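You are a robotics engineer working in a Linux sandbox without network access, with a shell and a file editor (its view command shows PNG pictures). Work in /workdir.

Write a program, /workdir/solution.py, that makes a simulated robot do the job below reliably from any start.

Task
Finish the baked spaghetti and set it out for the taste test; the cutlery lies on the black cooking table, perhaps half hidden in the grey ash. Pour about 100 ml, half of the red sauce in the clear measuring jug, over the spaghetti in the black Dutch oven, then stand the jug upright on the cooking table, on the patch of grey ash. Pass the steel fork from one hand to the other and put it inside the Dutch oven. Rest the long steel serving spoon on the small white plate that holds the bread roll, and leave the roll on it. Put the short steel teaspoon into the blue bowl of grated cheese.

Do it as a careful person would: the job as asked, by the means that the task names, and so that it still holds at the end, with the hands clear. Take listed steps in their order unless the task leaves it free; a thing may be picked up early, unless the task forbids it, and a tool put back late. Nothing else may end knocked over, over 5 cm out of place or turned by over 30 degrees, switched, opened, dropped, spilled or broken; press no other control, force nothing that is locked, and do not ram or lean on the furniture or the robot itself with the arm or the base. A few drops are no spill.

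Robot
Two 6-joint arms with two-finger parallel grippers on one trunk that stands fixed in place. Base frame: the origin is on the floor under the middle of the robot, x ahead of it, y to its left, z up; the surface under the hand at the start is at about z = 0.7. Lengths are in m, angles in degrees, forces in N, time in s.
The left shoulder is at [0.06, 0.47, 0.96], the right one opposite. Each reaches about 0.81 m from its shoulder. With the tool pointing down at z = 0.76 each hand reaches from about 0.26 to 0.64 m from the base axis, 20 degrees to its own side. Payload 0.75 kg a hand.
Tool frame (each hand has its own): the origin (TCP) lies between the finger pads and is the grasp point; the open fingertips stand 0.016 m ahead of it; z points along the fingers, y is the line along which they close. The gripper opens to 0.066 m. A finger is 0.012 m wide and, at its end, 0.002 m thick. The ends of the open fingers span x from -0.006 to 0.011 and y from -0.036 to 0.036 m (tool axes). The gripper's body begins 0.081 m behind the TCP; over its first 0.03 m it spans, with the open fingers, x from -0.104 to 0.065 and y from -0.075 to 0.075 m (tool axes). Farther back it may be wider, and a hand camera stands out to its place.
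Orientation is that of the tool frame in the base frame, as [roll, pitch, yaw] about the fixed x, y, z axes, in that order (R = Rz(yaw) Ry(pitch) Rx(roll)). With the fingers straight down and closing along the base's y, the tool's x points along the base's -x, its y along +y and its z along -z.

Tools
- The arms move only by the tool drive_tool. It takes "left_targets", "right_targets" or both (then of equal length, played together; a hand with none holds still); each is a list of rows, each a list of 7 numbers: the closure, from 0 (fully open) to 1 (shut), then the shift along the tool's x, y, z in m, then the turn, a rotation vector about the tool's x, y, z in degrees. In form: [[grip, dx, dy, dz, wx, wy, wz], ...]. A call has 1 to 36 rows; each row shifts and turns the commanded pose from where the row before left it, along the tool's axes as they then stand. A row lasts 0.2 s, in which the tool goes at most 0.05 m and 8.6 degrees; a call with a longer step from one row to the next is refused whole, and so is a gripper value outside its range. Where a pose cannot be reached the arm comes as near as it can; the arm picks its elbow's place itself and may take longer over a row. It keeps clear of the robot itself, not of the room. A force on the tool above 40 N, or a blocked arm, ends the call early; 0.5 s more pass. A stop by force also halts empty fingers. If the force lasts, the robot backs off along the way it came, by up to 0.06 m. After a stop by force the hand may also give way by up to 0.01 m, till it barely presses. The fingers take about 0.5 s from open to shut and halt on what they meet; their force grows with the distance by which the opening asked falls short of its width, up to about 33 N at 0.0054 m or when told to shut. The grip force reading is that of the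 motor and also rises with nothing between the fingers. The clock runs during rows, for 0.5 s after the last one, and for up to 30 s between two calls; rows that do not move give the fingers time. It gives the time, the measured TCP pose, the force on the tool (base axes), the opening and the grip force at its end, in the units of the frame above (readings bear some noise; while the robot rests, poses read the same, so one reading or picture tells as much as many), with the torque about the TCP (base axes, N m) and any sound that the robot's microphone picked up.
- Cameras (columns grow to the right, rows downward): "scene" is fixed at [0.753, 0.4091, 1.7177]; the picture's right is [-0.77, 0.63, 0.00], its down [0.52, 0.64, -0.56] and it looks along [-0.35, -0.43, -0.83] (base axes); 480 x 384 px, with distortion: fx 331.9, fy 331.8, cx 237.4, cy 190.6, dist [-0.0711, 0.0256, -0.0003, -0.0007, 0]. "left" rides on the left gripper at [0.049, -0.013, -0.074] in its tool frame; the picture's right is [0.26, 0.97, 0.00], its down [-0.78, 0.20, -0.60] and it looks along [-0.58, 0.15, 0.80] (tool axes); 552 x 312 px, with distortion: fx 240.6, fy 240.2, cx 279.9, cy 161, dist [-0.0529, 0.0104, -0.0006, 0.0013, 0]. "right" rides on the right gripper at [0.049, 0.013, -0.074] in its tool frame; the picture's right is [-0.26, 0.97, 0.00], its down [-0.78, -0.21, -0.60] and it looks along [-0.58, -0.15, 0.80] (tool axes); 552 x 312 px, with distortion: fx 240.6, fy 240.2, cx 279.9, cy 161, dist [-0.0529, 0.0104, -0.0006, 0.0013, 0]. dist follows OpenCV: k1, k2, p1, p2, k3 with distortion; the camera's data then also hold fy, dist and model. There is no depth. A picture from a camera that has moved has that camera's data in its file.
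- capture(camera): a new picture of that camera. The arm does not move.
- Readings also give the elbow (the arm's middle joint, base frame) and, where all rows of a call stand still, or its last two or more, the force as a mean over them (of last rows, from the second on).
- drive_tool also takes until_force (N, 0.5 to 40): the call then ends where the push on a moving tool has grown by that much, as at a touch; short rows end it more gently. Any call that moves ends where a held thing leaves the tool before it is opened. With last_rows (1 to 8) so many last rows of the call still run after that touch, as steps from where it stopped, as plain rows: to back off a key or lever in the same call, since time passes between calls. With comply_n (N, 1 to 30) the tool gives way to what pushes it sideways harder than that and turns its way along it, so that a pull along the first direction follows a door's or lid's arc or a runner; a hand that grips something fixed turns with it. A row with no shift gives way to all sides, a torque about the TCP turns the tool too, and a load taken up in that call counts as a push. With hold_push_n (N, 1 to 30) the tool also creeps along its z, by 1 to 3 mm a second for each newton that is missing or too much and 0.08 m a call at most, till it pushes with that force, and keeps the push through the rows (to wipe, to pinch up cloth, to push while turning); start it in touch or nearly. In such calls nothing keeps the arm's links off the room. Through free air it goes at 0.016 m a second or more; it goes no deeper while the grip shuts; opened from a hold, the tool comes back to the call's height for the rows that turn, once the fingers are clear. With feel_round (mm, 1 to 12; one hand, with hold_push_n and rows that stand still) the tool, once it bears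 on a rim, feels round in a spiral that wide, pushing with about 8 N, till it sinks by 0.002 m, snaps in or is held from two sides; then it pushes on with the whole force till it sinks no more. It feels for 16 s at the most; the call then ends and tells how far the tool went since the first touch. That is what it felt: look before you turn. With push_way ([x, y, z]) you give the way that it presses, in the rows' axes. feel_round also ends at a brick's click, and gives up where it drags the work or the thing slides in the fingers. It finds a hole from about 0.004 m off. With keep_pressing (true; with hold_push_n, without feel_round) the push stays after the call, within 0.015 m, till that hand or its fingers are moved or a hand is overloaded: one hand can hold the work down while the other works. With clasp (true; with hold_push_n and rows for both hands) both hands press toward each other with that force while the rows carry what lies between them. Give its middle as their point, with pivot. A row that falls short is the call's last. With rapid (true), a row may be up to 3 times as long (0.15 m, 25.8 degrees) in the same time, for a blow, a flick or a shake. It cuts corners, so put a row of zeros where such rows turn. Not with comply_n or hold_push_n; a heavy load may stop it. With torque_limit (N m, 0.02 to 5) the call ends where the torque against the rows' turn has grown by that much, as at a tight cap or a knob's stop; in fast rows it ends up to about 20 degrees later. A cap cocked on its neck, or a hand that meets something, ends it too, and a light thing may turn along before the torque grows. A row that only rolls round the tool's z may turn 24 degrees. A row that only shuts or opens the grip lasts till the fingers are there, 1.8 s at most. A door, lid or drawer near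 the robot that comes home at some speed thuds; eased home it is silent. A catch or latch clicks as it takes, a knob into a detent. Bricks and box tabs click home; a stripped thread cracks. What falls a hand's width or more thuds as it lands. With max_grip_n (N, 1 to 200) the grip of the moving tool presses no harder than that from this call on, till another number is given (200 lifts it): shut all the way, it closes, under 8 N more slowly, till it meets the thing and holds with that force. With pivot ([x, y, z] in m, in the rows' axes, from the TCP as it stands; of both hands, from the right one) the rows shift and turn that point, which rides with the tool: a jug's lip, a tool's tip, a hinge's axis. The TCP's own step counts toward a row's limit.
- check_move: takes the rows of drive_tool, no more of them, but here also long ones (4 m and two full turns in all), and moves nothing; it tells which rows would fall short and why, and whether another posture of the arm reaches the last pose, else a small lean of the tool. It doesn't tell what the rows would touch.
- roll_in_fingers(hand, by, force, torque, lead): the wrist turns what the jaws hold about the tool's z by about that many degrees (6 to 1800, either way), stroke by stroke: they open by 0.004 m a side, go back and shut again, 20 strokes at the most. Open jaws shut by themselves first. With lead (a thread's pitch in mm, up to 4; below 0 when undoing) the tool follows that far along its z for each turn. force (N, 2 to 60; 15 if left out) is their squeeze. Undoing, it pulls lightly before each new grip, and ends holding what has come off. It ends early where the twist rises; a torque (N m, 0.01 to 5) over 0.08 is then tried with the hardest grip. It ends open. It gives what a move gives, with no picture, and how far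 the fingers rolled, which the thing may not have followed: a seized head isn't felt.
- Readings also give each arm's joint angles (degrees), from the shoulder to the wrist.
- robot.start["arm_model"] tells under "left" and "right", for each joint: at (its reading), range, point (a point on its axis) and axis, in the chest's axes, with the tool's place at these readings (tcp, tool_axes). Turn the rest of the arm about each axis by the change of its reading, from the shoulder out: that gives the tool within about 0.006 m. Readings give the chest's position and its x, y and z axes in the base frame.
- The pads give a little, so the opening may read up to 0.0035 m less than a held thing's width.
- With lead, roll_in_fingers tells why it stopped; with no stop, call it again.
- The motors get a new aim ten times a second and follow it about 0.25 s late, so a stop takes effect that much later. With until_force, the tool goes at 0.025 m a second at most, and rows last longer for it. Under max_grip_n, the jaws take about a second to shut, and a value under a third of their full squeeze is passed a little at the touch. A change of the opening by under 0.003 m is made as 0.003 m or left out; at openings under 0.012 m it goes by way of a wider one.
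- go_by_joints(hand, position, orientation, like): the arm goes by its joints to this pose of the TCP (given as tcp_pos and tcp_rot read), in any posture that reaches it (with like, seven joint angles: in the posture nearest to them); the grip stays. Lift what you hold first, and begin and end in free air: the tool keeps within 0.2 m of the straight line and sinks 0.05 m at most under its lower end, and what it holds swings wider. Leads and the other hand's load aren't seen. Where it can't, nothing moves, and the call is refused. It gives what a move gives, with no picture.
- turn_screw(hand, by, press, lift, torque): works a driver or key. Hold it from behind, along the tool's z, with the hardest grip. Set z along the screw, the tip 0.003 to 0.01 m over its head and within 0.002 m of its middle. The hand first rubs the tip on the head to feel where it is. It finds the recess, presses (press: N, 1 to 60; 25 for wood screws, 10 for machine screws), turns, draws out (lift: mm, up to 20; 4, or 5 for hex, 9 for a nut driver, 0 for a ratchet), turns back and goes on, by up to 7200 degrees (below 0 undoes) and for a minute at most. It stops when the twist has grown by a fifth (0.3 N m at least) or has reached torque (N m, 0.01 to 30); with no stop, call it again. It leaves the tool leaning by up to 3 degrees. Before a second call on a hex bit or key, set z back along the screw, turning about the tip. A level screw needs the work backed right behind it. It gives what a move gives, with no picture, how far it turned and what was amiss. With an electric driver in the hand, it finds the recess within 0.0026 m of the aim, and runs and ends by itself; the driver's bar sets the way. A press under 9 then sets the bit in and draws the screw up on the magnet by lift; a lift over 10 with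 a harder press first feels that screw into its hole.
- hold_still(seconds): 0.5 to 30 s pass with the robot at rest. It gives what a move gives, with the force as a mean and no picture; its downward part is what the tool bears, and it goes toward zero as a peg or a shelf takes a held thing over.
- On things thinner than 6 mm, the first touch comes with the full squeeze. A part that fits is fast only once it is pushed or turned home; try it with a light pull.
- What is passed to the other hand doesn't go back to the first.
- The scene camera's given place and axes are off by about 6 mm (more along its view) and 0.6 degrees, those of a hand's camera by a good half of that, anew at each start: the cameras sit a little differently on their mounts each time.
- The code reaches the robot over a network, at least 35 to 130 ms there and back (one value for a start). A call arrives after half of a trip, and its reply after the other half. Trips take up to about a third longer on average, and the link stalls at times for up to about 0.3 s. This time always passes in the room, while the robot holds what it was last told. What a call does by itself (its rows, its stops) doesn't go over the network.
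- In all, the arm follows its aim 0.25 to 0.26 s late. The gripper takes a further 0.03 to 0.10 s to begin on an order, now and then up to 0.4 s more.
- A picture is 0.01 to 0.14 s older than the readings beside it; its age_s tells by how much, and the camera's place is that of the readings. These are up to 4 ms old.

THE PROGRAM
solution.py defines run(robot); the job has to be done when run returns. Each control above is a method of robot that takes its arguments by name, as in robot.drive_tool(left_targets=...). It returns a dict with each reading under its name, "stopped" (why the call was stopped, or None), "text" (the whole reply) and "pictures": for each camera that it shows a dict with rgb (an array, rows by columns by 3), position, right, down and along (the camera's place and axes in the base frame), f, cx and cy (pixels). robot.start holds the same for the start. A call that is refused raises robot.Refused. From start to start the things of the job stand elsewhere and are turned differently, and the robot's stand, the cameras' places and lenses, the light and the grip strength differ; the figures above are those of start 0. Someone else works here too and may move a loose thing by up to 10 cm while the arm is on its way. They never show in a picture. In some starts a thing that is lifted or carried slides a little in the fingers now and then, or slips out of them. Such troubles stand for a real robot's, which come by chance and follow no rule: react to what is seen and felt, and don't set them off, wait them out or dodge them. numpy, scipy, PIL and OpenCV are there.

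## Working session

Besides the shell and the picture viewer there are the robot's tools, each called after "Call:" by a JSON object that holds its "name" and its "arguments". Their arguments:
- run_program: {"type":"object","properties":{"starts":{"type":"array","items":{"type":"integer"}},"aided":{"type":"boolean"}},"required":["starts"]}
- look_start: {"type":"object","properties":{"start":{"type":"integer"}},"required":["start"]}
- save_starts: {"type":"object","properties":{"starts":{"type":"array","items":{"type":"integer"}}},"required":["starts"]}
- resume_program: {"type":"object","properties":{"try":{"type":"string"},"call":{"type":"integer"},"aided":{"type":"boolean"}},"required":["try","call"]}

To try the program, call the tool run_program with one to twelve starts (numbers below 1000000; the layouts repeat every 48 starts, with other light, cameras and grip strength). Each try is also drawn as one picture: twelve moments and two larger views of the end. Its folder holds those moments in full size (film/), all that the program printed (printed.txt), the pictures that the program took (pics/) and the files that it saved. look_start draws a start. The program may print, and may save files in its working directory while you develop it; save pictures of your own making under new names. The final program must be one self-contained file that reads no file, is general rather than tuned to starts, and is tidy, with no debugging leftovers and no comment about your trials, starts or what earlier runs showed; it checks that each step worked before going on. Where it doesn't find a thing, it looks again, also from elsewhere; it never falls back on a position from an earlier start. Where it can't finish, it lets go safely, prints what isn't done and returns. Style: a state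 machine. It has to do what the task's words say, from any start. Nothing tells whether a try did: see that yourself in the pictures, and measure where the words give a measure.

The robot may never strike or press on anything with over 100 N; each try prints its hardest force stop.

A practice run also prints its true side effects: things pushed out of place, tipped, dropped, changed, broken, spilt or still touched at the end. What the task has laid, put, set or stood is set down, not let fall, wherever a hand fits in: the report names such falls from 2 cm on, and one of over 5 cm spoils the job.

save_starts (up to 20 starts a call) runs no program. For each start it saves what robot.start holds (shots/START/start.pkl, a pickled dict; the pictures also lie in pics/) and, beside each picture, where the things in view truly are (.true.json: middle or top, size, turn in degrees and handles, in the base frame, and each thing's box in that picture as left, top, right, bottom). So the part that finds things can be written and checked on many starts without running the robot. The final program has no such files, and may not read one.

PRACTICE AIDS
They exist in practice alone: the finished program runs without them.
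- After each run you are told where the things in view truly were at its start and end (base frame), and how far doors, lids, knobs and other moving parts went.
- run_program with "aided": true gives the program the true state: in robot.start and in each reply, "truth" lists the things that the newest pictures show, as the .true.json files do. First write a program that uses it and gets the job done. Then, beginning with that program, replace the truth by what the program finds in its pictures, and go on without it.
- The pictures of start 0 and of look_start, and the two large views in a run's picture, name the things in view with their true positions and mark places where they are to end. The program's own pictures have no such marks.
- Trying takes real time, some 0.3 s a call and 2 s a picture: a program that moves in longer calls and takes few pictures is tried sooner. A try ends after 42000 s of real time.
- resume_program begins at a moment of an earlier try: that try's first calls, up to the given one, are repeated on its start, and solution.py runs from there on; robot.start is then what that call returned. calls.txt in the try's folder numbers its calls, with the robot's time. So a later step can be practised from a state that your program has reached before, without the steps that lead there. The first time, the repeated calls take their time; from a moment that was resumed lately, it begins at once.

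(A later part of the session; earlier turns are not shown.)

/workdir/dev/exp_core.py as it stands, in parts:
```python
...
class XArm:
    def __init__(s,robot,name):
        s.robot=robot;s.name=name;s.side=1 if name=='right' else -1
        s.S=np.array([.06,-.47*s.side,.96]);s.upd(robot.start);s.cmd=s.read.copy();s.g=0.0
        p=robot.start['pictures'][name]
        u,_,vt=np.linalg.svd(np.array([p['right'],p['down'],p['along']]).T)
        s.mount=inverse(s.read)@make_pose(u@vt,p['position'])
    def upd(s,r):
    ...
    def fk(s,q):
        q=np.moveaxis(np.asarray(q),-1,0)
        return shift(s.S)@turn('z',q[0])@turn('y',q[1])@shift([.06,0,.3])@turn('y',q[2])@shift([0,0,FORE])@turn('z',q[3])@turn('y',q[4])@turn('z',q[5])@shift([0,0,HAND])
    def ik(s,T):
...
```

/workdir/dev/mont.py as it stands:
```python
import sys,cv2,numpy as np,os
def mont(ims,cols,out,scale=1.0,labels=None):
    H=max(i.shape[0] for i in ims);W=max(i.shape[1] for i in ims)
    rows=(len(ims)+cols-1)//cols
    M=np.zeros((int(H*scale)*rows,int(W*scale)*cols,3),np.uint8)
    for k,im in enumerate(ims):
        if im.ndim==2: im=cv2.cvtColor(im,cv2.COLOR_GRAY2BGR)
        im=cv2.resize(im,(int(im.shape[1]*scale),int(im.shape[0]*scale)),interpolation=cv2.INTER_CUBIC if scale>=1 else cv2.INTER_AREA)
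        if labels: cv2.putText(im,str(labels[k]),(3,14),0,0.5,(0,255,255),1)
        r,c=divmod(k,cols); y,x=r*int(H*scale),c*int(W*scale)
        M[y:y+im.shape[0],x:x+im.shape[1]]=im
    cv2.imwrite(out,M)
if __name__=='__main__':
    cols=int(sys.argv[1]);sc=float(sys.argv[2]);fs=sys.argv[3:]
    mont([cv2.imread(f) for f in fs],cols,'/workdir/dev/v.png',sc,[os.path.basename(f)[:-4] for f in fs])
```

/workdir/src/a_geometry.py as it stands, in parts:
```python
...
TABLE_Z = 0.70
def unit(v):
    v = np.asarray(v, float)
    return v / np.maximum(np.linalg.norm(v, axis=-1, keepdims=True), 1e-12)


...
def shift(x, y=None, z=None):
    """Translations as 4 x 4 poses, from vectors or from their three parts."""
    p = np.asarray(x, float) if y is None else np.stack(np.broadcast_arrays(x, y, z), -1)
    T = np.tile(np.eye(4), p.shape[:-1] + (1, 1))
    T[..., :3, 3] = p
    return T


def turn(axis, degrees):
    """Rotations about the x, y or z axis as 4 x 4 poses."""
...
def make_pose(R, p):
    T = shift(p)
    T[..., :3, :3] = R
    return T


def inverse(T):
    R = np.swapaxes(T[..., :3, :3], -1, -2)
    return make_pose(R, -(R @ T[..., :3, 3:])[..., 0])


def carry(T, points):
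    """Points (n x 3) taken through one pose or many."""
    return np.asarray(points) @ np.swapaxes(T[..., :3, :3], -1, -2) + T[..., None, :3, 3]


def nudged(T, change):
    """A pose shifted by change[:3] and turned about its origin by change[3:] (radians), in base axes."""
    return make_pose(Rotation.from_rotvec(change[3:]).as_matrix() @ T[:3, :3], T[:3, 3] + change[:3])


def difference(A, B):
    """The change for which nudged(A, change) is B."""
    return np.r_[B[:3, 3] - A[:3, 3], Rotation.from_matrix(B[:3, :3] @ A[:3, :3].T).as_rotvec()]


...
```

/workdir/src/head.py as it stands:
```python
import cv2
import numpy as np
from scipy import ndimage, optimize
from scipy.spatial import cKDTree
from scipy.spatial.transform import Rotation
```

```bash
cd /workdir/runs/005_start32/pics; ls *.png | tail -n +4 | sed -n '9,22p;52,63p' | tr '\n' ' '; python3 /workdir/dev/mont.py 3 1 $(ls *.png | tail -n +4 | sed -n '9,11p;13,17p;20p;50,53p;55p;57p;66,68p')
```

```text
023_left.png 025_left.png 028_left.png 030_left.png 032_left.png 035_left.png 037_left.png 039_left.png 042_left.png 044_left.png 046_left.png 048_left.png 051_left.png 053_left.png 126_right.png 128_right.png 130_right.png 133_right.png 135_right.png 137_right.png 139_right.png 141_right.png 144_right.png 146_right.png 148_right.png 150_right.png 
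```

View /workdir/dev/v.png

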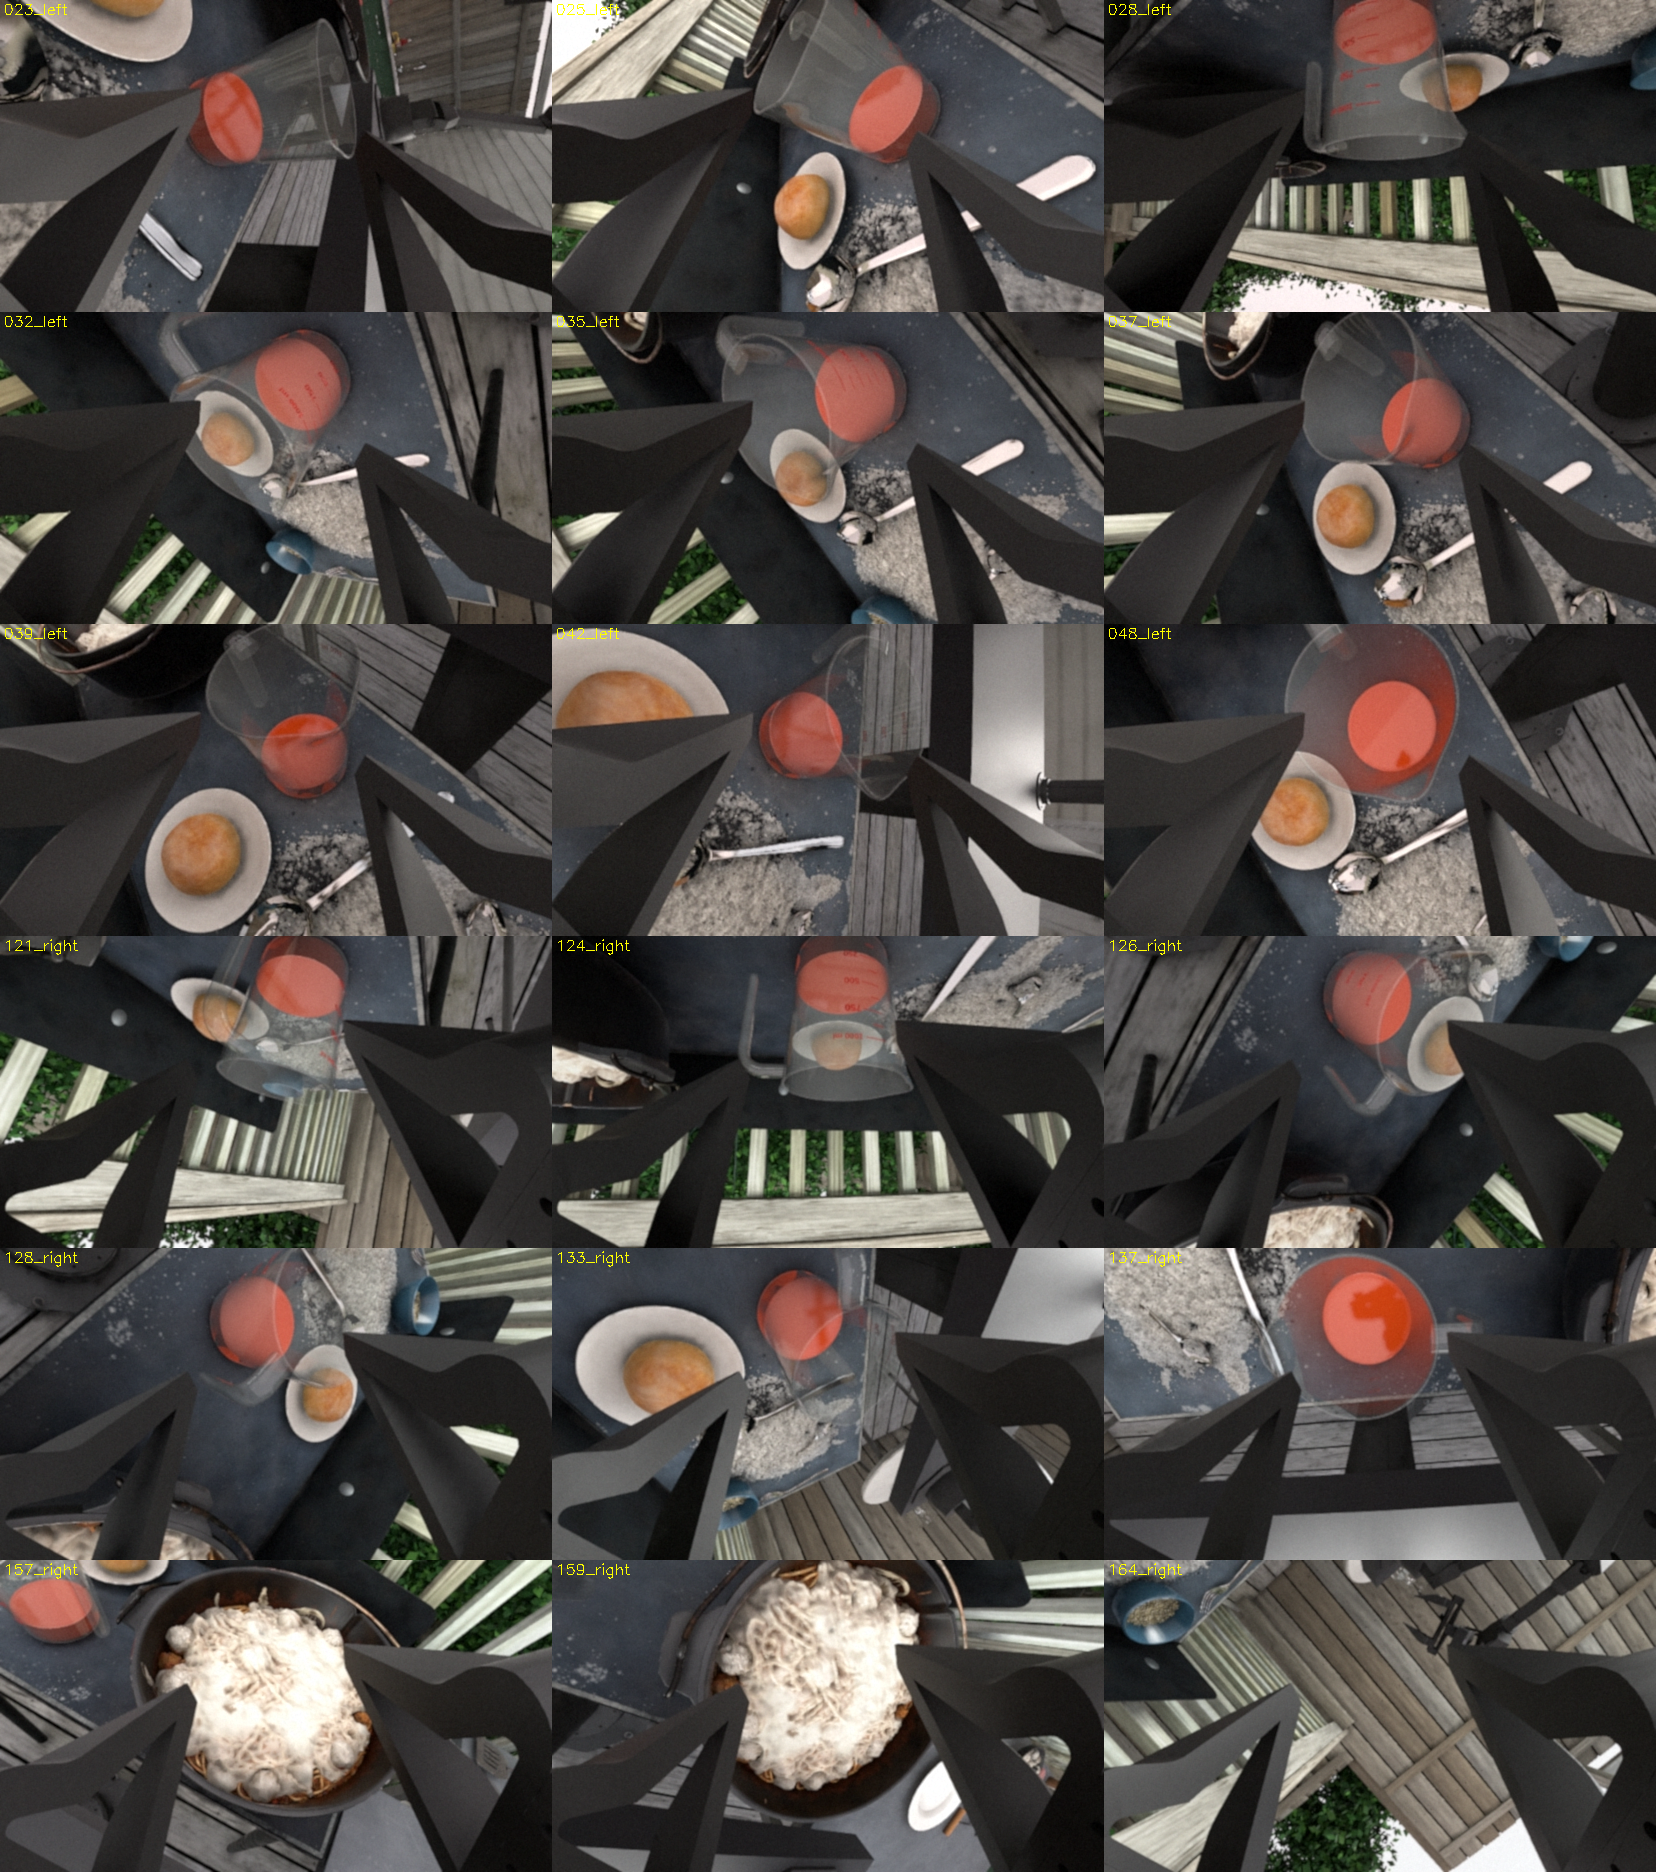

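```bash
cd /workdir
cat > src/b_views.py <<'E'
# ------------------------------------------------------------------ pictures

class View:
    """A picture with its camera. `tool` is the read pose of the hand that carries the camera."""

    def __init__(self, picture, arm=None):
        self.rgb = np.asarray(picture["rgb"])
        self.height, self.width = self.rgb.shape[:2]
        self.K = np.array([[picture["f"], 0, picture["cx"]],
                           [0, picture.get("fy", picture["f"]), picture["cy"]], [0, 0, 1.0]])
        self.dist = np.array(picture.get("dist", np.zeros(5)), float)
        u, _, vt = np.linalg.svd(np.array([picture["right"], picture["down"], picture["along"]]).T)
        camera = make_pose(u @ vt, picture["position"])
        self.arm = arm
        self.tool = arm.read.copy() if arm else camera
        self.opening = arm.opening if arm else None
        self.mount = inverse(self.tool) @ camera
        self.basis = arm.error_basis(self.tool) if arm else None
        self.place(self.basis @ arm.error_weights if arm else np.zeros(6))
        self.located = arm is None

    def place(self, error):
        """Takes the camera's carrier to be off its reading by `error`."""
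        self.error = error
        self.true_tool = nudged(self.tool, error)
        self.pose = self.true_tool @ self.mount
        self.eye = self.pose[:3, 3]

    def local(self, points):
        return (np.asarray(points) - self.eye) @ self.pose[:3, :3]

    def project(self, points):
        p = self.local(points)
        depth = np.maximum(p[..., 2], 1e-4)
        x, y = np.clip(p[..., 0] / depth, -3, 3), np.clip(p[..., 1] / depth, -3, 3)
        k1, k2, p1, p2, _ = self.dist
        r2 = x * x + y * y
        radial = 1 + k1 * r2 + k2 * r2 * r2
        u = x * radial + 2 * p1 * x * y + p2 * (r2 + 2 * x * x)
        v = y * radial + p1 * (r2 + 2 * y * y) + 2 * p2 * x * y
        return np.stack([self.K[0, 0] * u + self.K[0, 2], self.K[1, 1] * v + self.K[1, 2]], -1)

    def slopes(self, pixels):
        pixels = np.asarray(pixels, float).reshape(-1, 1, 2)
        return cv2.undistortPoints(pixels, self.K, self.dist).reshape(-1, 2)

    def rays(self, pixels):
        s = self.slopes(pixels)
        return unit(np.c_[s, np.ones(len(s))] @ self.pose[:3, :3].T)

    def on_level(self, pixels, z):
        rays = self.rays(pixels)
        return self.eye + rays * ((z - self.eye[2]) / np.minimum(rays[:, 2], -1e-3))[:, None]

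    def sample(self, image, points):
        """Values of an image of this view at the given points in space; 0 outside the picture."""
        return pick(image, self.project(points))


def pick(image, pixels):
    """Interpolated values of an image at pixels (... x 2); 0 outside the picture."""
    shape = pixels.shape[:-1]
    count = int(np.prod(shape))
    flat = np.zeros((-(-max(count, 1) // 1024) * 1024, 2), np.float32)
    flat[:count] = pixels.reshape(-1, 2)
    values = cv2.remap(image, flat.reshape(-1, 1024, 2), None, cv2.INTER_LINEAR)
    return values.reshape((-1,) + image.shape[2:])[:count].reshape(shape + image.shape[2:])


def level_grid(low, high, step, z):
    """Points of a level grid; rows run along x and columns along y."""
    x, y = np.meshgrid(np.arange(low[0], high[0], step), np.arange(low[1], high[1], step), indexing="ij")
    return np.stack([x, y, np.full_like(x, z)], -1)


class TableMap:
    """Landmarks on the table top, by which the true poses of the hands are found.

    The joint readings are some degrees off. Each picture is matched to the landmarks, and a
    bundle adjustment then fits the landmarks, the pictures' poses and each arm's error model.
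    """

    LOW, HIGH = (0.17, -0.25), (0.72, 0.50)
    LEVEL, LEVEL_SPREAD = TABLE_Z + 0.003, 0.004
    SCENE_SPREAD = np.r_[[0.005] * 3, [np.radians(0.45)] * 3]
    HAND_SPREAD = np.r_[[0.0015] * 3, [np.radians(0.4)] * 3]

    def __init__(self, arms):
        self.arms = arms
        self.sift = cv2.SIFT_create(contrastThreshold=0.012)
        self.views = []
        self.points = np.zeros((0, 3))
        self.looks = np.zeros((0, 128), np.float32)
        self.owner = np.zeros(0, int)
        self.sightings = []

    def features(self, view):
        step = 0.001
        grid = level_grid(self.LOW, self.HIGH, step, self.LEVEL)
        grey = view.sample(cv2.cvtColor(view.rgb, cv2.COLOR_RGB2GRAY), grid)
        usable = view.sample(view.open_view, grid) > 0.99
        usable &= unit(view.eye - grid)[..., 2] > 0.35
        usable = cv2.erode(usable.astype(np.uint8), np.ones((7, 7)))
        keys, looks = self.sift.detectAndCompute(grey, usable)
        if looks is None:
            return np.zeros((0, 3)), np.zeros((0, 128), np.float32)
        points = np.array([[self.LOW[0] + k.pt[1] * step, self.LOW[1] + k.pt[0] * step, self.LEVEL] for k in keys])
        _, first = np.unique(np.round(points / step), axis=0, return_index=True)
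        return points[first], looks[first]

    def match(self, points, looks, within):
        """Pairs (feature, landmark) that look alike, lie near each other and agree on one plane."""
        if len(points) < 12 or len(self.points) < 12:
            return np.zeros((2, 0), int)
        gaps = (looks ** 2).sum(1)[:, None] + (self.looks ** 2).sum(1) - 2 * looks @ self.looks.T
        near = np.hypot(*(np.subtract.outer(points[:, k], self.points[:, k]) for k in (0, 1))) < within
        gaps = np.where(near, gaps, np.inf)
        best = gaps.argmin(1)
        least = gaps.min(1)
        elsewhere = np.hypot(*(np.subtract.outer(self.points[best, k], self.points[:, k]) for k in (0, 1))) > 0.004
        ours = np.flatnonzero((least < 0.68 * np.where(elsewhere, gaps, np.inf).min(1)) & (least < 300 ** 2))
        if len(ours) < 12:
            return np.zeros((2, 0), int)
        _, agree = cv2.findHomography(points[ours, :2], self.points[best[ours], :2], cv2.RANSAC, 0.003, maxIters=5000)
        ours = ours[agree[:, 0] > 0] if agree is not None else ours[:0]
        return np.array([ours, best[ours]])

    def add(self, view, first=False):
        """Finds the true pose of a view and keeps its landmarks. Tells whether that succeeded."""
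        points, looks = self.features(view)
        ours, theirs = self.match(points, looks, 0.09)
        if not first and len(ours) < 16:
            return False
        new = np.setdiff1d(np.arange(len(points)), ours)
        if len(self.points):
            new = new[:0] if len(self.points) > 9000 else new
        marks = np.r_[theirs, len(self.points) + np.arange(len(new))].astype(int)
        pixels = view.project(points[np.r_[ours, new].astype(int)])
        self.sightings.append((marks, view.slopes(pixels) if len(pixels) else pixels))
        self.points = np.vstack([self.points, points[new]])
        self.looks = np.vstack([self.looks, looks[new]])
        self.views.append(view)
        view.located = True
        self.adjust()
        return True

    def adjust(self, rounds=6):
        views, count = self.views, len(self.views)
        seen_in = np.concatenate([np.full(len(marks), k) for k, (marks, _) in enumerate(self.sightings)])
        marks = np.concatenate([marks for marks, _ in self.sightings])
        slopes = np.vstack([slopes for _, slopes in self.sightings])
        shared = np.bincount(marks)[marks] > 1
        used, mark = np.unique(marks[shared], return_inverse=True)
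        which, slope = seen_in[shared], slopes[shared]
        focal = np.array([view.K[0, 0] for view in views])[which]
        prior = self.prior()
        for k in range(rounds if len(used) else 0):
            R = np.array([view.pose[:3, :3] for view in views])[which]
            eye = np.array([view.eye for view in views])[which]
            pivot = np.array([view.true_tool[:3, 3] for view in views])[which]
            X = self.points[used][mark]
            p = ((X - eye)[:, None] @ R)[:, 0]
            seen = p[:, :2] / p[:, 2:]
            miss = (slope - seen) * focal[:, None]
            scale = max(0.6, 20.0 / 4 ** k)
            weight = 1 / (1 + (miss ** 2).sum(1) / scale ** 2) / 0.6 ** 2
            by_point = (np.swapaxes(R[:, :, :2], 1, 2) - seen[:, :, None] * R[:, None, :, 2]) * (focal / p[:, 2])[:, None, None]
            by_view = np.concatenate([-by_point, np.cross(by_point, (X - pivot)[:, None])], 2)
            point_t = np.swapaxes(by_point, 1, 2) * weight[:, None, None]
            view_t = np.swapaxes(by_view, 1, 2) * weight[:, None, None]

            PP, gp = np.zeros((len(used), 3, 3)), np.zeros((len(used), 3))
            VV, gv = np.zeros((count, 6, 6)), np.zeros((count, 6))
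            VP = np.zeros((len(used), count, 6, 3))
            np.add.at(PP, mark, point_t @ by_point)
            np.add.at(gp, mark, (point_t @ miss[:, :, None])[..., 0])
            np.add.at(VV, which, view_t @ by_view)
            np.add.at(gv, which, (view_t @ miss[:, :, None])[..., 0])
            np.add.at(VP, (mark, which), view_t @ by_point)
            rise = self.LEVEL - self.points[used, 2]
            flat = 1 / (self.LEVEL_SPREAD ** 2 + rise ** 2)
            PP[:, 2, 2] += flat
            gp[:, 2] += flat * rise
            PP = np.linalg.inv(PP + np.eye(3))
            VP = VP.reshape(len(used), 6 * count, 3)
            reduced = VP @ PP
            errors = np.concatenate([view.error for view in views])
            H = linalg.block_diag(*VV) + prior - np.tensordot(reduced, VP, ((0, 2), (0, 2)))
            g = gv.ravel() - prior @ errors - np.tensordot(reduced, gp, ((0, 2), (0, 1)))
            change = np.linalg.solve(H, g)
            self.points[used] += (PP @ (gp - change @ VP)[:, :, None])[..., 0]
            for view, step in zip(views, change.reshape(count, 6)):
                view.place(difference(view.tool, nudged(view.true_tool, step)))

        for view, (own, slopes) in zip(views, self.sightings):
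            alone = ~np.isin(own, used)
            rays = np.c_[slopes[alone], np.ones(alone.sum())] @ view.pose[:3, :3].T
            self.points[own[alone]] = view.eye + rays * ((self.LEVEL - view.eye[2]) / rays[:, 2:])
        for arm in self.arms:
            own = [view for view in views if view.arm is arm]
            if own:
                basis = np.vstack([view.basis / self.HAND_SPREAD[:, None] for view in own])
                errors = np.concatenate([view.error / self.HAND_SPREAD for view in own])
                arm.error_weights = np.linalg.solve(basis.T @ basis + np.eye(basis.shape[1]), basis.T @ errors)

    def prior(self):
        """Inverse covariance of all views' pose errors; views of one arm share its error model."""
        size = 6 * len(self.views)
        spread = np.zeros((size, size))
        for i, a in enumerate(self.views):
            for j, b in enumerate(self.views):
                block = spread[6 * i:6 * i + 6, 6 * j:6 * j + 6]
                if a.arm and a.arm is b.arm:
                    block += a.basis @ b.basis.T
                if i == j:
                    block += np.diag((self.HAND_SPREAD if a.arm else self.SCENE_SPREAD) ** 2)
        return np.linalg.inv(spread)


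E
sed -i 's/from scipy import ndimage, optimize/from scipy import linalg, ndimage, optimize/' src/head.py
cat > dev/lib.py <<'E'
import sys,pickle,json,time; sys.path.insert(0,'/workdir/dev')
for f in ('src/head.py','src/a_geometry.py','src/b_views.py','dev/exp_core.py'): exec(open('/workdir/'+f).read())
from mont import mont
np.set_printoptions(precision=1,suppress=True,linewidth=220)
class FakeRobot:
    def __init__(s,start): s.start=start
class DArm(XArm):
    error_weights=np.zeros(6)
    def error_basis(s,T): return np.diag([.008]*3+[.06]*3)
    def upd(s,r): XArm.upd(s,r); s.opening=r[s.name+'_gripper_width']
def finger_mask(name,opening):
    m=np.ones((312,552),np.float32)
    P=[np.array([[0,100],[215,78],[205,125],[125,312],[0,312]]),np.array([[335,118],[365,118],[552,200],[552,312],[355,312]])]
    for p in P:
        if name=='right': p=np.c_[556-p[:,0],p[:,1]]
        cv2.fillPoly(m,[p.astype(np.int32)],0)
    return m
def load_views(run):
    log=pickle.load(open(f'/workdir/runs/{run}/log.pkl','rb'));rb=FakeRobot(log[0][2])
    arms={n:DArm(rb,n) for n in('left','right')};V=[]
    for k,(n,a,r) in enumerate(log):
        if 'left_tcp_pos' in r:
            for x in arms.values():x.upd(r)
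        for c,p in r.get('pictures',{}).items():
            v=View(p,arms.get(c));v.name=c;v.k=k;v.truth=r.get('truth');v.q=arms[c].q if c in arms else None
            v.open_view=finger_mask(c,0) if c in arms else np.ones(v.rgb.shape[:2],np.float32)
            V.append(v)
    return log,arms,V
def draw(im,v,P,col,k=1,closed=False,n=8):
    P=np.asarray(P,float)
    if closed:P=np.vstack([P,P[:1]])
    Q=np.vstack([np.linspace(a,b,n) for a,b in zip(P[:-1],P[1:])])
    Q=Q[v.local(Q)[:,2]>0.02]
    if len(Q)>1: cv2.polylines(im,[np.round(((v.project(Q)+0.5)*k-0.5)*16).astype(np.int32)],False,col,1,cv2.LINE_AA,4)
E
cat > dev/t4.py <<'E'
from lib import *
run=sys.argv[1]
log,arms,V=load_views(run)
TableMap.HAND_SPREAD=np.r_[[.005]*3,[.025]*3]
M=TableMap(list(arms.values()))
order=[v for v in V if v.k>0 and v.arm][:3]; order+=[v for v in V if v.name=='scene'][-1:]; order+=[v for v in V if v not in order and v.arm]
for i,v in enumerate(order):
    t=time.time()
    if v.arm: v.place(v.basis@v.arm.error_weights)
    n=len(M.points);ok=M.add(v,i==0)
    v.nm=(M.sightings[-1][0]<n).sum() if ok else 0
M.adjust(10)
for v in order:
    if v.nm: print(v.k,v.name[0],v.nm,v.q,v.error[:3]*1000,np.degrees(v.error[3:]))
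print(len(M.points),time.time()-t)
pickle.dump((V,M.points),open(f'dev/ba_{run}.pkl','wb'))
E
time python3 dev/t4.py 005_start32;  python3 dev/t4.py 005_start44 > dev/o44.txt
```

```text
7 l 508 [-20.2  25.2  86.7 -35.2  71.9 -62.8] [ 2.5  1.4 -3.6] [-1.7  1.  -1.3]
9 l 652 [-25.9  20.3  91.6 -29.7  64.5 -68.7] [ 2.2  1.7 -3.4] [-1.4  1.2 -1.3]
3 s 37 None [0.4 1.6 9. ] [-0.7  0.7 -0.5]
0 r 55 [61.  20.7 64.4  0.1 95.5 60.9] [1.9 3.3 8.7] [1.3 2.4 1.1]
0 l 209 [-51.2  13.1  75.7  -0.1  92.  -51.1] [ 3.8  2.3 -1.6] [-0.4  2.3 -1.8]
11 l 706 [-27.8  27.2  77.4 -25.1  74.8 -76.8] [ 2.   2.5 -3.8] [-1.5  1.4 -1.5]
13 l 257 [ -49.8   54.8   31.8    7.8   95.4 -132.6] [ 0.8  5.  -4.8] [-0.1  2.9 -1.8]
15 l 279 [-47.5   5.9 116.8  -1.2  44.5 -52. ] [ 1.6  2.2 -3. ] [-0.1  1.6 -1. ]
17 l 285 [ -0.   34.5  90.1 -49.   89.4  -1.4] [ 4.3 -2.3 -1.5] [-2.1  0.  -0.3]
19 l 17 [ -26.1   35.9  113.  -103.5   60.4  -85.5] [ 4.7 -2.1  0.1] [-1.5  0.1  0.3]
21 l 61 [ -31.4   34.6  128.9 -119.9   68.    51.9] [ 8.7 -2.5  2. ] [-0.9 -0.9  1.1]
23 l 20 [-81.2  20.3 114.   71.7  36.4 -94.1] [ 4.1  4.6 -1.6] [ 0.8 -0.4 -0.1]
25 l 29 [ -88.3   45.2   70.2   51.    71.6 -122.1] [5.2 5.7 0.8] [ 1.9  1.5 -0.3]
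27 l 21 [ -77.3   32.1   80.1   33.1   55.  -136. ] [ 3.9  6.  -1.9] [ 1.2  1.3 -0.7]
29 l 64 [-63.4  13.9 113.4   5.5  14.5 -93.4] [ 5.   2.5 -3.1] [ 0.7  0.7 -0.5]
31 l 101 [-39.4  18.2 114.  -77.4  39.9  -5.9] [ 6.1 -2.  -0.4] [-1.1  0.4 -0.6]
33 l 129 [-29.3  40.3  81.  -64.3  72.9 -33.9] [ 3.5 -2.8 -0.3] [-1.9  0.4 -0.4]
35 l 217 [ -32.5   54.5   45.7  -49.8   84.6 -119.8] [ 0.2  1.8 -0.9] [-2.2  1.1 -1.2]
37 l 434 [ -43.4   45.6   51.9  -31.2   77.3 -109.4] [ 0.5  1.5 -2.4] [-1.2  1.5 -1.6]
39 l 282 [-43.1  34.8  72.7 -35.8  63.8 -85.9] [ 1.2  1.  -2.5] [-1.2  1.1 -1.4]
41 l 198 [-47.1  28.9  80.8 -30.8  56.  -75.6] [ 2.1  0.8 -2.8] [-0.9  1.2 -1.3]
43 l 128 [-54.   29.   73.7 -15.7  60.8 -77.6] [ 2.1  2.5 -3. ] [-0.6  1.1 -1.4]
45 l 105 [-59.4  36.5  58.7  -5.   71.9 -94.4] [ 1.5  3.2 -4.4] [-0.1  1.4 -1.6]
47 l 298 [-33.3  41.7  81.7 -28.4  59.8 -82.9] [-1.1  1.6 -4.2] [-1.4  1.5 -1.2]
49 l 182 [-31.8  36.2 100.1 -44.1  41.2 -63. ] [-0.1  0.6 -4.6] [-1.2  1.  -1. ]
51 l 221 [-39.4  33.2 100.8 -23.3  34.7 -77. ] [ 0.   2.1 -5.4] [-0.6  1.5 -0.9]
53 l 236 [-40.9  38.1  85.1 -12.6  53.2 -99.2] [-1.1  3.1 -4.7] [-0.8  1.9 -1.2]
55 l 49 [-28.4  39.8  90.9 -40.5  53.9  67.6] [ 0.1 -4.8 -1.7] [-1.8  1.  -0.8]
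57 l 80 [-35.5  64.6  38.5 -18.1  95.2 169.6] [-5.7  1.4 -1.6] [-1.8  2.4 -1.5]
59 l 105 [-43.3  31.7 102.3  15.5  52.7 104.1] [-5.9  2.6 -6.1] [-0.1  2.8 -0.6]
61 l 92 [-43.4  25.  114.9  21.2  37.4  84.1] [-4.5  2.8 -6.2] [ 0.2  2.4 -0.6]
63 l 80 [-52.3  22.8 127.4  61.6  29.4  75.3] [-1.2  7.  -6.1] [ 1.1  1.8 -0. ]
65 l 113 [-52.   28.1 110.6  35.3  47.5  99. ] [-3.8  6.1 -6.3] [ 0.7  2.7 -0.4]
68 l 71 [ -45.5   46.1   75.6   12.9   81.6 -107.7] [-2.5  5.9 -3.3] [-0.2  3.1 -0.9]
70 l 25 [-55.2  23.6 123.3  52.3  36.5 -59.7] [ 1.7  5.  -3.6] [ 1.3  1.4 -0.4]
72 l 36 [-14.8  29.3 112.3 -40.3  49.5  94. ] [-0.7 -4.8 -0.7] [-1.3  1.  -0.6]
74 l 53 [-30.7  52.1  65.7  -5.7  90.  139.9] [-7.5  0.6 -2.9] [-1.9  3.  -0.8]
76 l 51 [-24.7  31.6 102.8  18.2  54.8 102. ] [-5.9  1.1 -7. ] [-0.4  2.9 -0.7]
78 l 64 [-21.2  24.5 114.   16.1  40.5  91.6] [-4.3  0.6 -6.7] [-0.1  2.6 -0.7]
80 l 38 [-30.9  23.5 122.4  44.8  36.3  63.3] [-3.7  3.7 -6.5] [ 1.2  2.6 -0.2]
82 l 39 [-33.   29.5 108.9  35.6  53.1  77.8] [-5.4  2.8 -5. ] [ 1.4  2.6 -0.2]
88 l 72 [  7.7   6.5 122.1 -42.6  49.4 175. ] [ 0.7 -3.6 -1.3] [-1.1  0.5 -1. ]
90 l 73 [  6.2   7.1 121.1 -40.4  49.3 175. ] [ 0.7 -3.5 -1.9] [-1.1  0.8 -1. ]
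92 l 78 [  6.    7.2 120.7 -39.8  49.3 175. ] [ 0.1 -3.9 -0.9] [-0.9  0.6 -0.9]
94 l 96 [  5.9   7.2 120.5 -39.6  49.5 175. ] [ 0.5 -3.8 -2. ] [-1.   0.7 -1.1]
96 l 81 [  5.7   7.4 119.9 -39.2  49.9 175. ] [ 0.9 -3.8 -2. ] [-1.   0.8 -1.1]
98 l 104 [  3.8   7.5 119.7 -36.8  48.6 174.9] [ 0.1 -3.5 -2.3] [-1.   0.9 -1. ]
100 l 100 [  3.5   7.5 119.6 -36.7  48.1 174.9] [ 0.7 -3.8 -2.3] [-0.9  0.9 -1.1]
105 r 34 [ 83.5  18.5 110.1 -52.7  51.5  92.9] [-4.7 -1.6  5.9] [-0.6  2.2 -0.4]
107 r 46 [ 65.2   8.3 114.6 -20.1  29.9 112.4] [ 2.3 -5.2  9.1] [ 0.6  1.7 -0.2]
109 r 62 [ 41.2   6.2 122.8  54.1  31.4  17.3] [ 7.2 -4.  11.4] [ 0.8  0.6 -1. ]
111 r 54 [26.9 24.3 97.4 50.7 68.2  2.1] [ 7.2 -1.3 11.4] [ 1.9  0.2 -1.1]
113 r 17 [ 36.8  55.1  31.1  22.3 109.6 -57.5] [-3.7 -3.8 10.5] [2.9 1.8 0.6]
115 r 52 [  40.1   54.5   33.4   17.8   98.2 -163.2] [-1.  -8.2  6.8] [1.9 2.  0.9]
117 r 269 [  56.6   35.    62.7   -8.3   78.7 -130.6] [-4.6 -7.1  5.2] [1.  3.  0.8]
119 r 263 [  56.6   26.9   76.5   -9.3   67.8 -124.2] [-4.9 -7.6  4.1] [1.  2.7 0.6]
121 r 236 [  60.1   20.9   87.6  -15.9   58.8 -116.2] [-5.7 -7.8  4.5] [0.6 2.8 0.4]
123 r 270 [  65.5   20.6   90.2  -25.6   58.2 -106.6] [-6.  -8.9  3.2] [0.3 3.  0.3]
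125 r 312 [  69.5   22.2   87.3  -31.3   62.6 -107.9] [-5.8 -9.3  2.9] [0.1 3.2 0.3]
127 r 16 [ 42.2   4.5 103.1 -38.1  82.7 -96.6] [-5.  -4.5  6.4] [0.8 3.3 0.8]
135 r 27 [  50.1  -63.2  169.9  -66.6   31.9 -134.6] [ -4.  -12.2   6.5] [-0.4  2.  -0.2]
143 r 83 [ 49.3  18.3  55.3  27.7  82.7 -20.9] [ 0.6 -3.7 10.9] [2.6 1.4 1.2]
148 r 74 [ 49.4  19.2  54.7  27.6  82.7 -20.8] [ 1.6 -4.9 12. ] [2.6 1.5 1.2]
153 r 73 [ 49.4  19.2  54.   27.7  83.4 -20.5] [-0.3 -2.2 10.5] [2.4 1.3 1.2]
9710 2.299168586730957
real	0m58.373s
user	1m28.093s
sys	0m7.506s
```

```bash
cd /workdir; cat > dev/t5.py <<'E'
from lib import *
def jac(a,q):
    T=a.fk(q);J=[]
    for k in range(6):
        d=np.zeros(6);d[k]=0.01;J.append(difference(T,a.fk(q+d))/0.01)
    return np.array(J).T
def torques(a,q):
    # gravity torque per joint
    def U(q):
        T1=shift(a.S)@turn('z',q[0])@turn('y',q[1]);T2=T1@shift([.06,0,.3])@turn('y',q[2]);T=a.fk(q)
        return 9.8*(.8*carry(T1,[[.02,0,.2]])[0,2]+.75*carry(T2,[[0,0,.18]])[0,2]+.65*carry(T,[[-.015,0,-.11]])[0,2])
    return np.array([-(U(q+np.eye(6)[k]*.01)-U(q))/np.radians(.01) for k in range(6)])
def skew(v):return np.array([[0,-v[2],v[1]],[v[2],0,-v[0]],[-v[1],v[0],0]])
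np.set_printoptions(precision=2)
for run in sys.argv[1:]:
  V,_=pickle.load(open(f'dev/ba_{run}.pkl','rb'))
  for name in ('left','right'):
    vs=[v for v in V if v.name==name and v.nm>45]
    S=np.r_[[.001]*3,[np.radians(.25)]*3]
    def feats(v,kinds):
        J=jac(v.arm,v.q);R=v.tool[:3,:3];B=[]
        for k in kinds:
            if k=='off':B.append(J*2)
            if k=='sag':B.append((J*torques(v.arm,v.q))[:,1:5]*[.3,.5,2,2])
            if k=='lash':B.append((J*np.tanh(torques(v.arm,v.q)/.05))[:,3:]*1)
            if k=='tool':B.append(linalg.block_diag(R*.005,R*.03))
            if k=='base':B.append(np.block([[np.eye(3)*.005,-skew(v.tool[:3,3]-v.arm.S)*.02],[np.zeros((3,3)),np.eye(3)*.02]]))
            if k=='const':B.append(np.diag([.008]*3+[.05]*3))
            if k=='tr':B.append(np.diag([.008]*3+[0]*3)[:,:3])
        return np.hstack(B)/S[:,None]
    for kinds in (['const'],['const','tool'],['off','tr'],['off','tool','tr'],['off','tool','tr','sag'],['off','tool','tr','lash'],['off','tool','const'],['off','tool','base'],['off','tool','base','sag','lash']):
        A=np.vstack([feats(v,kinds) for v in vs]);y=np.concatenate([v.error/S for v in vs])
        w=np.linalg.solve(A.T@A+np.eye(A.shape[1]),A.T@y);r=(y-A@w).reshape(-1,6)*S
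        print(run,name,len(vs),kinds,'rms mm %.2f deg %.2f'%(1000*np.sqrt((r[:,:3]**2).mean()),np.degrees(np.sqrt((r[:,3:]**2).mean()))),w if kinds in(['off','tool','tr','sag'],) else '')
E
python3 dev/t5.py 005_start32 005_start44
cat > dev/t6.py <<'E'
from lib import *
import matplotlib
E
cat > dev/t6.py <<'E'
from lib import *
np.set_printoptions(precision=2)
for run in sys.argv[1:]:
  log,arms,V=load_views(run)
  for name in('left','right'):
    a=arms[name];a.upd(log[0][2]);qp=a.q;E=[];D=[];hist=a.read
    for n,k,r in log:
        if 'cmd' in r and r['cmd'][0]==name:
            a.upd(r);T=r['cmd'][1];qc=a.ik(T);qm=a.ik(a.read);last=np.array(k[name+'_targets'][-1])
            Tp=T@inverse(make_pose(Rotation.from_rotvec(last[4:],degrees=True).as_matrix(),last[1:4]))
            if np.abs(qm-a.q).max()>2 or np.abs(qm-qc).max()>4: print('odd',qc,a.q,r['text'][:200] if 'short' in r['text'] else '')
            else: E.append(qm-qc);D.append((qc-a.ik(Tp))*len(k[name+'_targets']))
    E=np.array(E);D=np.array(D)
    for j in range(6):
        p=E[D[:,j]>4,j];m=E[D[:,j]<-4,j]
        print(run,name,j,'up %.2f+-%.2f  down %.2f+-%.2f'%(p.mean(),p.std(),m.mean(),m.std()))
E
python3 dev/t6.py 005_start32 005_start44 2>&1 | cut -c1-200 | head -60
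```

```text
005_start32 left 38 ['const'] rms mm 2.88 deg 0.76 
005_start32 left 38 ['const', 'tool'] rms mm 1.74 deg 0.38 
005_start32 left 38 ['off', 'tr'] rms mm 1.84 deg 0.34 
005_start32 left 38 ['off', 'tool', 'tr'] rms mm 1.23 deg 0.30 
005_start32 left 38 ['off', 'tool', 'tr', 'sag'] rms mm 1.14 deg 0.27 [ 0.07  0.73  0.05 -0.93  0.25  0.65 -0.58  0.01  0.59  0.03  0.    0.48  0.42  0.32  0.67 -0.27 -0.12  0.22 -0.57]
005_start32 left 38 ['off', 'tool', 'tr', 'lash'] rms mm 1.24 deg 0.29 
005_start32 left 38 ['off', 'tool', 'const'] rms mm 0.95 deg 0.14 
005_start32 left 38 ['off', 'tool', 'base'] rms mm 0.61 deg 0.14 
005_start32 left 38 ['off', 'tool', 'base', 'sag', 'lash'] rms mm 0.58 deg 0.13 
005_start32 right 13 ['const'] rms mm 3.78 deg 0.84 
005_start32 right 13 ['const', 'tool'] rms mm 1.64 deg 0.40 
005_start32 right 13 ['off', 'tr'] rms mm 2.13 deg 0.30 
005_start32 right 13 ['off', 'tool', 'tr'] rms mm 1.34 deg 0.23 
005_start32 right 13 ['off', 'tool', 'tr', 'sag'] rms mm 1.25 deg 0.20 [-0.06  0.27 -0.1   1.36 -0.14 -0.34 -0.3   0.69 -1.11 -0.03 -0.23 -0.31  0.51 -1.    0.82  0.07  0.07  0.35 -0.77]
005_start32 right 13 ['off', 'tool', 'tr', 'lash'] rms mm 1.26 deg 0.21 
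005_start32 right 13 ['off', 'tool', 'const'] rms mm 1.04 deg 0.15 
005_start32 right 13 ['off', 'tool', 'base'] rms mm 0.74 deg 0.14 
005_start32 right 13 ['off', 'tool', 'base', 'sag', 'lash'] rms mm 0.70 deg 0.13 
005_start44 left 29 ['const'] rms mm 2.12 deg 0.58 
005_start44 left 29 ['const', 'tool'] rms mm 1.60 deg 0.56 
005_start44 left 29 ['off', 'tr'] rms mm 1.28 deg 0.37 
005_start44 left 29 ['off', 'tool', 'tr'] rms mm 1.20 deg 0.31 
005_start44 left 29 ['off', 'tool', 'tr', 'sag'] rms mm 1.09 deg 0.25 [ 0.33  0.17  0.43 -0.92  0.66 -0.14  0.19  0.08 -0.18  0.11 -0.16 -0.2   0.88  0.11 -0.18 -0.14 -0.55 -0.36 -0.4 ]
005_start44 left 29 ['off', 'tool', 'tr', 'lash'] rms mm 1.19 deg 0.29 
005_start44 left 29 ['off', 'tool', 'const'] rms mm 0.87 deg 0.14 
005_start44 left 29 ['off', 'tool', 'base'] rms mm 0.56 deg 0.12 
005_start44 left 29 ['off', 'tool', 'base', 'sag', 'lash'] rms mm 0.50 deg 0.12 
005_start44 right 16 ['const'] rms mm 3.77 deg 1.14 
005_start44 right 16 ['const', 'tool'] rms mm 2.80 deg 0.68 
005_start44 right 16 ['off', 'tr'] rms mm 3.19 deg 0.23 
005_start44 right 16 ['off', 'tool', 'tr'] rms mm 0.67 deg 0.15 
005_start44 right 16 ['off', 'tool', 'tr', 'sag'] rms mm 0.60 deg 0.13 [ 0.8   0.73  0.31 -1.56  1.1   0.83  0.89  0.51 -1.31  0.11  0.04  0.67  1.89 -0.28  1.35 -0.   -0.78  0.29  0.28]
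005_start44 right 16 ['off', 'tool', 'tr', 'lash'] rms mm 0.64 deg 0.15 
005_start44 right 16 ['off', 'tool', 'const'] rms mm 0.55 deg 0.13 
005_start44 right 16 ['off', 'tool', 'base'] rms mm 0.62 deg 0.14 
005_start44 right 16 ['off', 'tool', 'base', 'sag', 'lash'] rms mm 0.53 deg 0.12 
odd [   8.1    23.79  126.06  -59.75   35.92 -160.67] [  7.7   6.5 122.1 -42.6  49.4 175. ] clock: 116.7
left_tcp_pos: [0.4303, 0.4164, 0.8962]
left_tcp_rot: [148.4, 8.4, 38.3]
left_force: [1.9, 1.0, 7.6]
left_ft_torque: [-0.09, 0.35, -0.11]
left_gripper_width: 0.066
left_grip_force: 0.0
lef
odd [ -15.96   29.06  103.44  -28.01   22.83 -130.69] [  6.2   7.1 121.1 -40.4  49.3 175. ] clock: 117.5
left_tcp_pos: [0.4312, 0.4117, 0.8936]
left_tcp_rot: [149.7, 7.2, 35.6]
left_force: [-12.3, 1.4, 2.0]
left_ft_torque: [-0.27, 0.25, -0.14]
left_gripper_width: 0.066
left_grip_force: 0.0
l
odd [ -18.14   28.81  103.14  -18.96   22.45 -117.6 ] [  6.    7.2 120.7 -39.8  49.3 175. ] clock: 118.5
left_tcp_pos: [0.4327, 0.4114, 0.8941]
left_tcp_rot: [150.0, 6.7, 35.1]
left_force: [-12.0, -0.7, 0.1]
left_ft_torque: [0.08, -0.21, 0.27]
left_gripper_width: 0.066
left_grip_force: 0.0
l
odd [ -20.93   33.2    90.68   -3.49   38.58 -125.38] [  5.9   7.2 120.5 -39.6  49.5 175. ] clock: 119.3
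left_tcp_pos: [0.4334, 0.4113, 0.895]
left_tcp_rot: [150.0, 6.5, 34.8]
left_force: [-12.2, -1.2, 1.0]
left_ft_torque: [0.1, -0.29, 0.29]
left_gripper_width: 0.066
left_grip_force: 0.0
lef
odd [ -36.43   43.43   76.74   31.54   59.34 -116.35] [  5.7   7.4 119.9 -39.2  49.9 175. ] clock: 120.2
left_tcp_pos: [0.435, 0.4105, 0.8956]
left_tcp_rot: [150.2, 6.4, 34.2]
left_force: [-11.8, -1.7, -0.6]
left_ft_torque: [0.1, -0.27, 0.25]
left_gripper_width: 0.066
left_grip_force: 0.1
le
odd [-24.34  27.68 107.22  12.76  18.76 -38.82] [  3.8   7.5 119.7 -36.8  48.6 174.9] clock: 121.1
left_tcp_pos: [0.4352, 0.4052, 0.8929]
left_tcp_rot: [151.7, 4.2, 31.6]
left_force: [-6.9, 0.7, -1.2]
left_ft_torque: [-0.23, 0.3, -0.1]
left_gripper_width: 0.066
left_grip_force: 0.0
lef
odd [-11.42  32.16  97.68 -30.65  35.41  91.03] [  3.5   7.5 119.6 -36.7  48.1 174.9] clock: 121.9
left_tcp_pos: [0.4363, 0.4038, 0.8929]
left_tcp_rot: [151.7, 3.7, 31.5]
left_force: [-4.6, 1.1, -1.1]
left_ft_torque: [-0.22, 0.34, -0.06]
left_gripper_width: 0.066
left_grip_force: 0.1
l
odd [ -4.76 -21.97 104.5    0.    97.48  -4.76] [ 53.3 -10.8  89.8 -23.3  88.2 115.1] 
odd [-46.85  16.    80.15   0.    83.85 -46.85] [ 72.7 -66.9 152.6 -26.4  89.5 135.5] clock: 174.9
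left_tcp_pos: [0.1631, 0.5022, 0.9765]
left_tcp_rot: [157.4, 14.7, 113.4]
```

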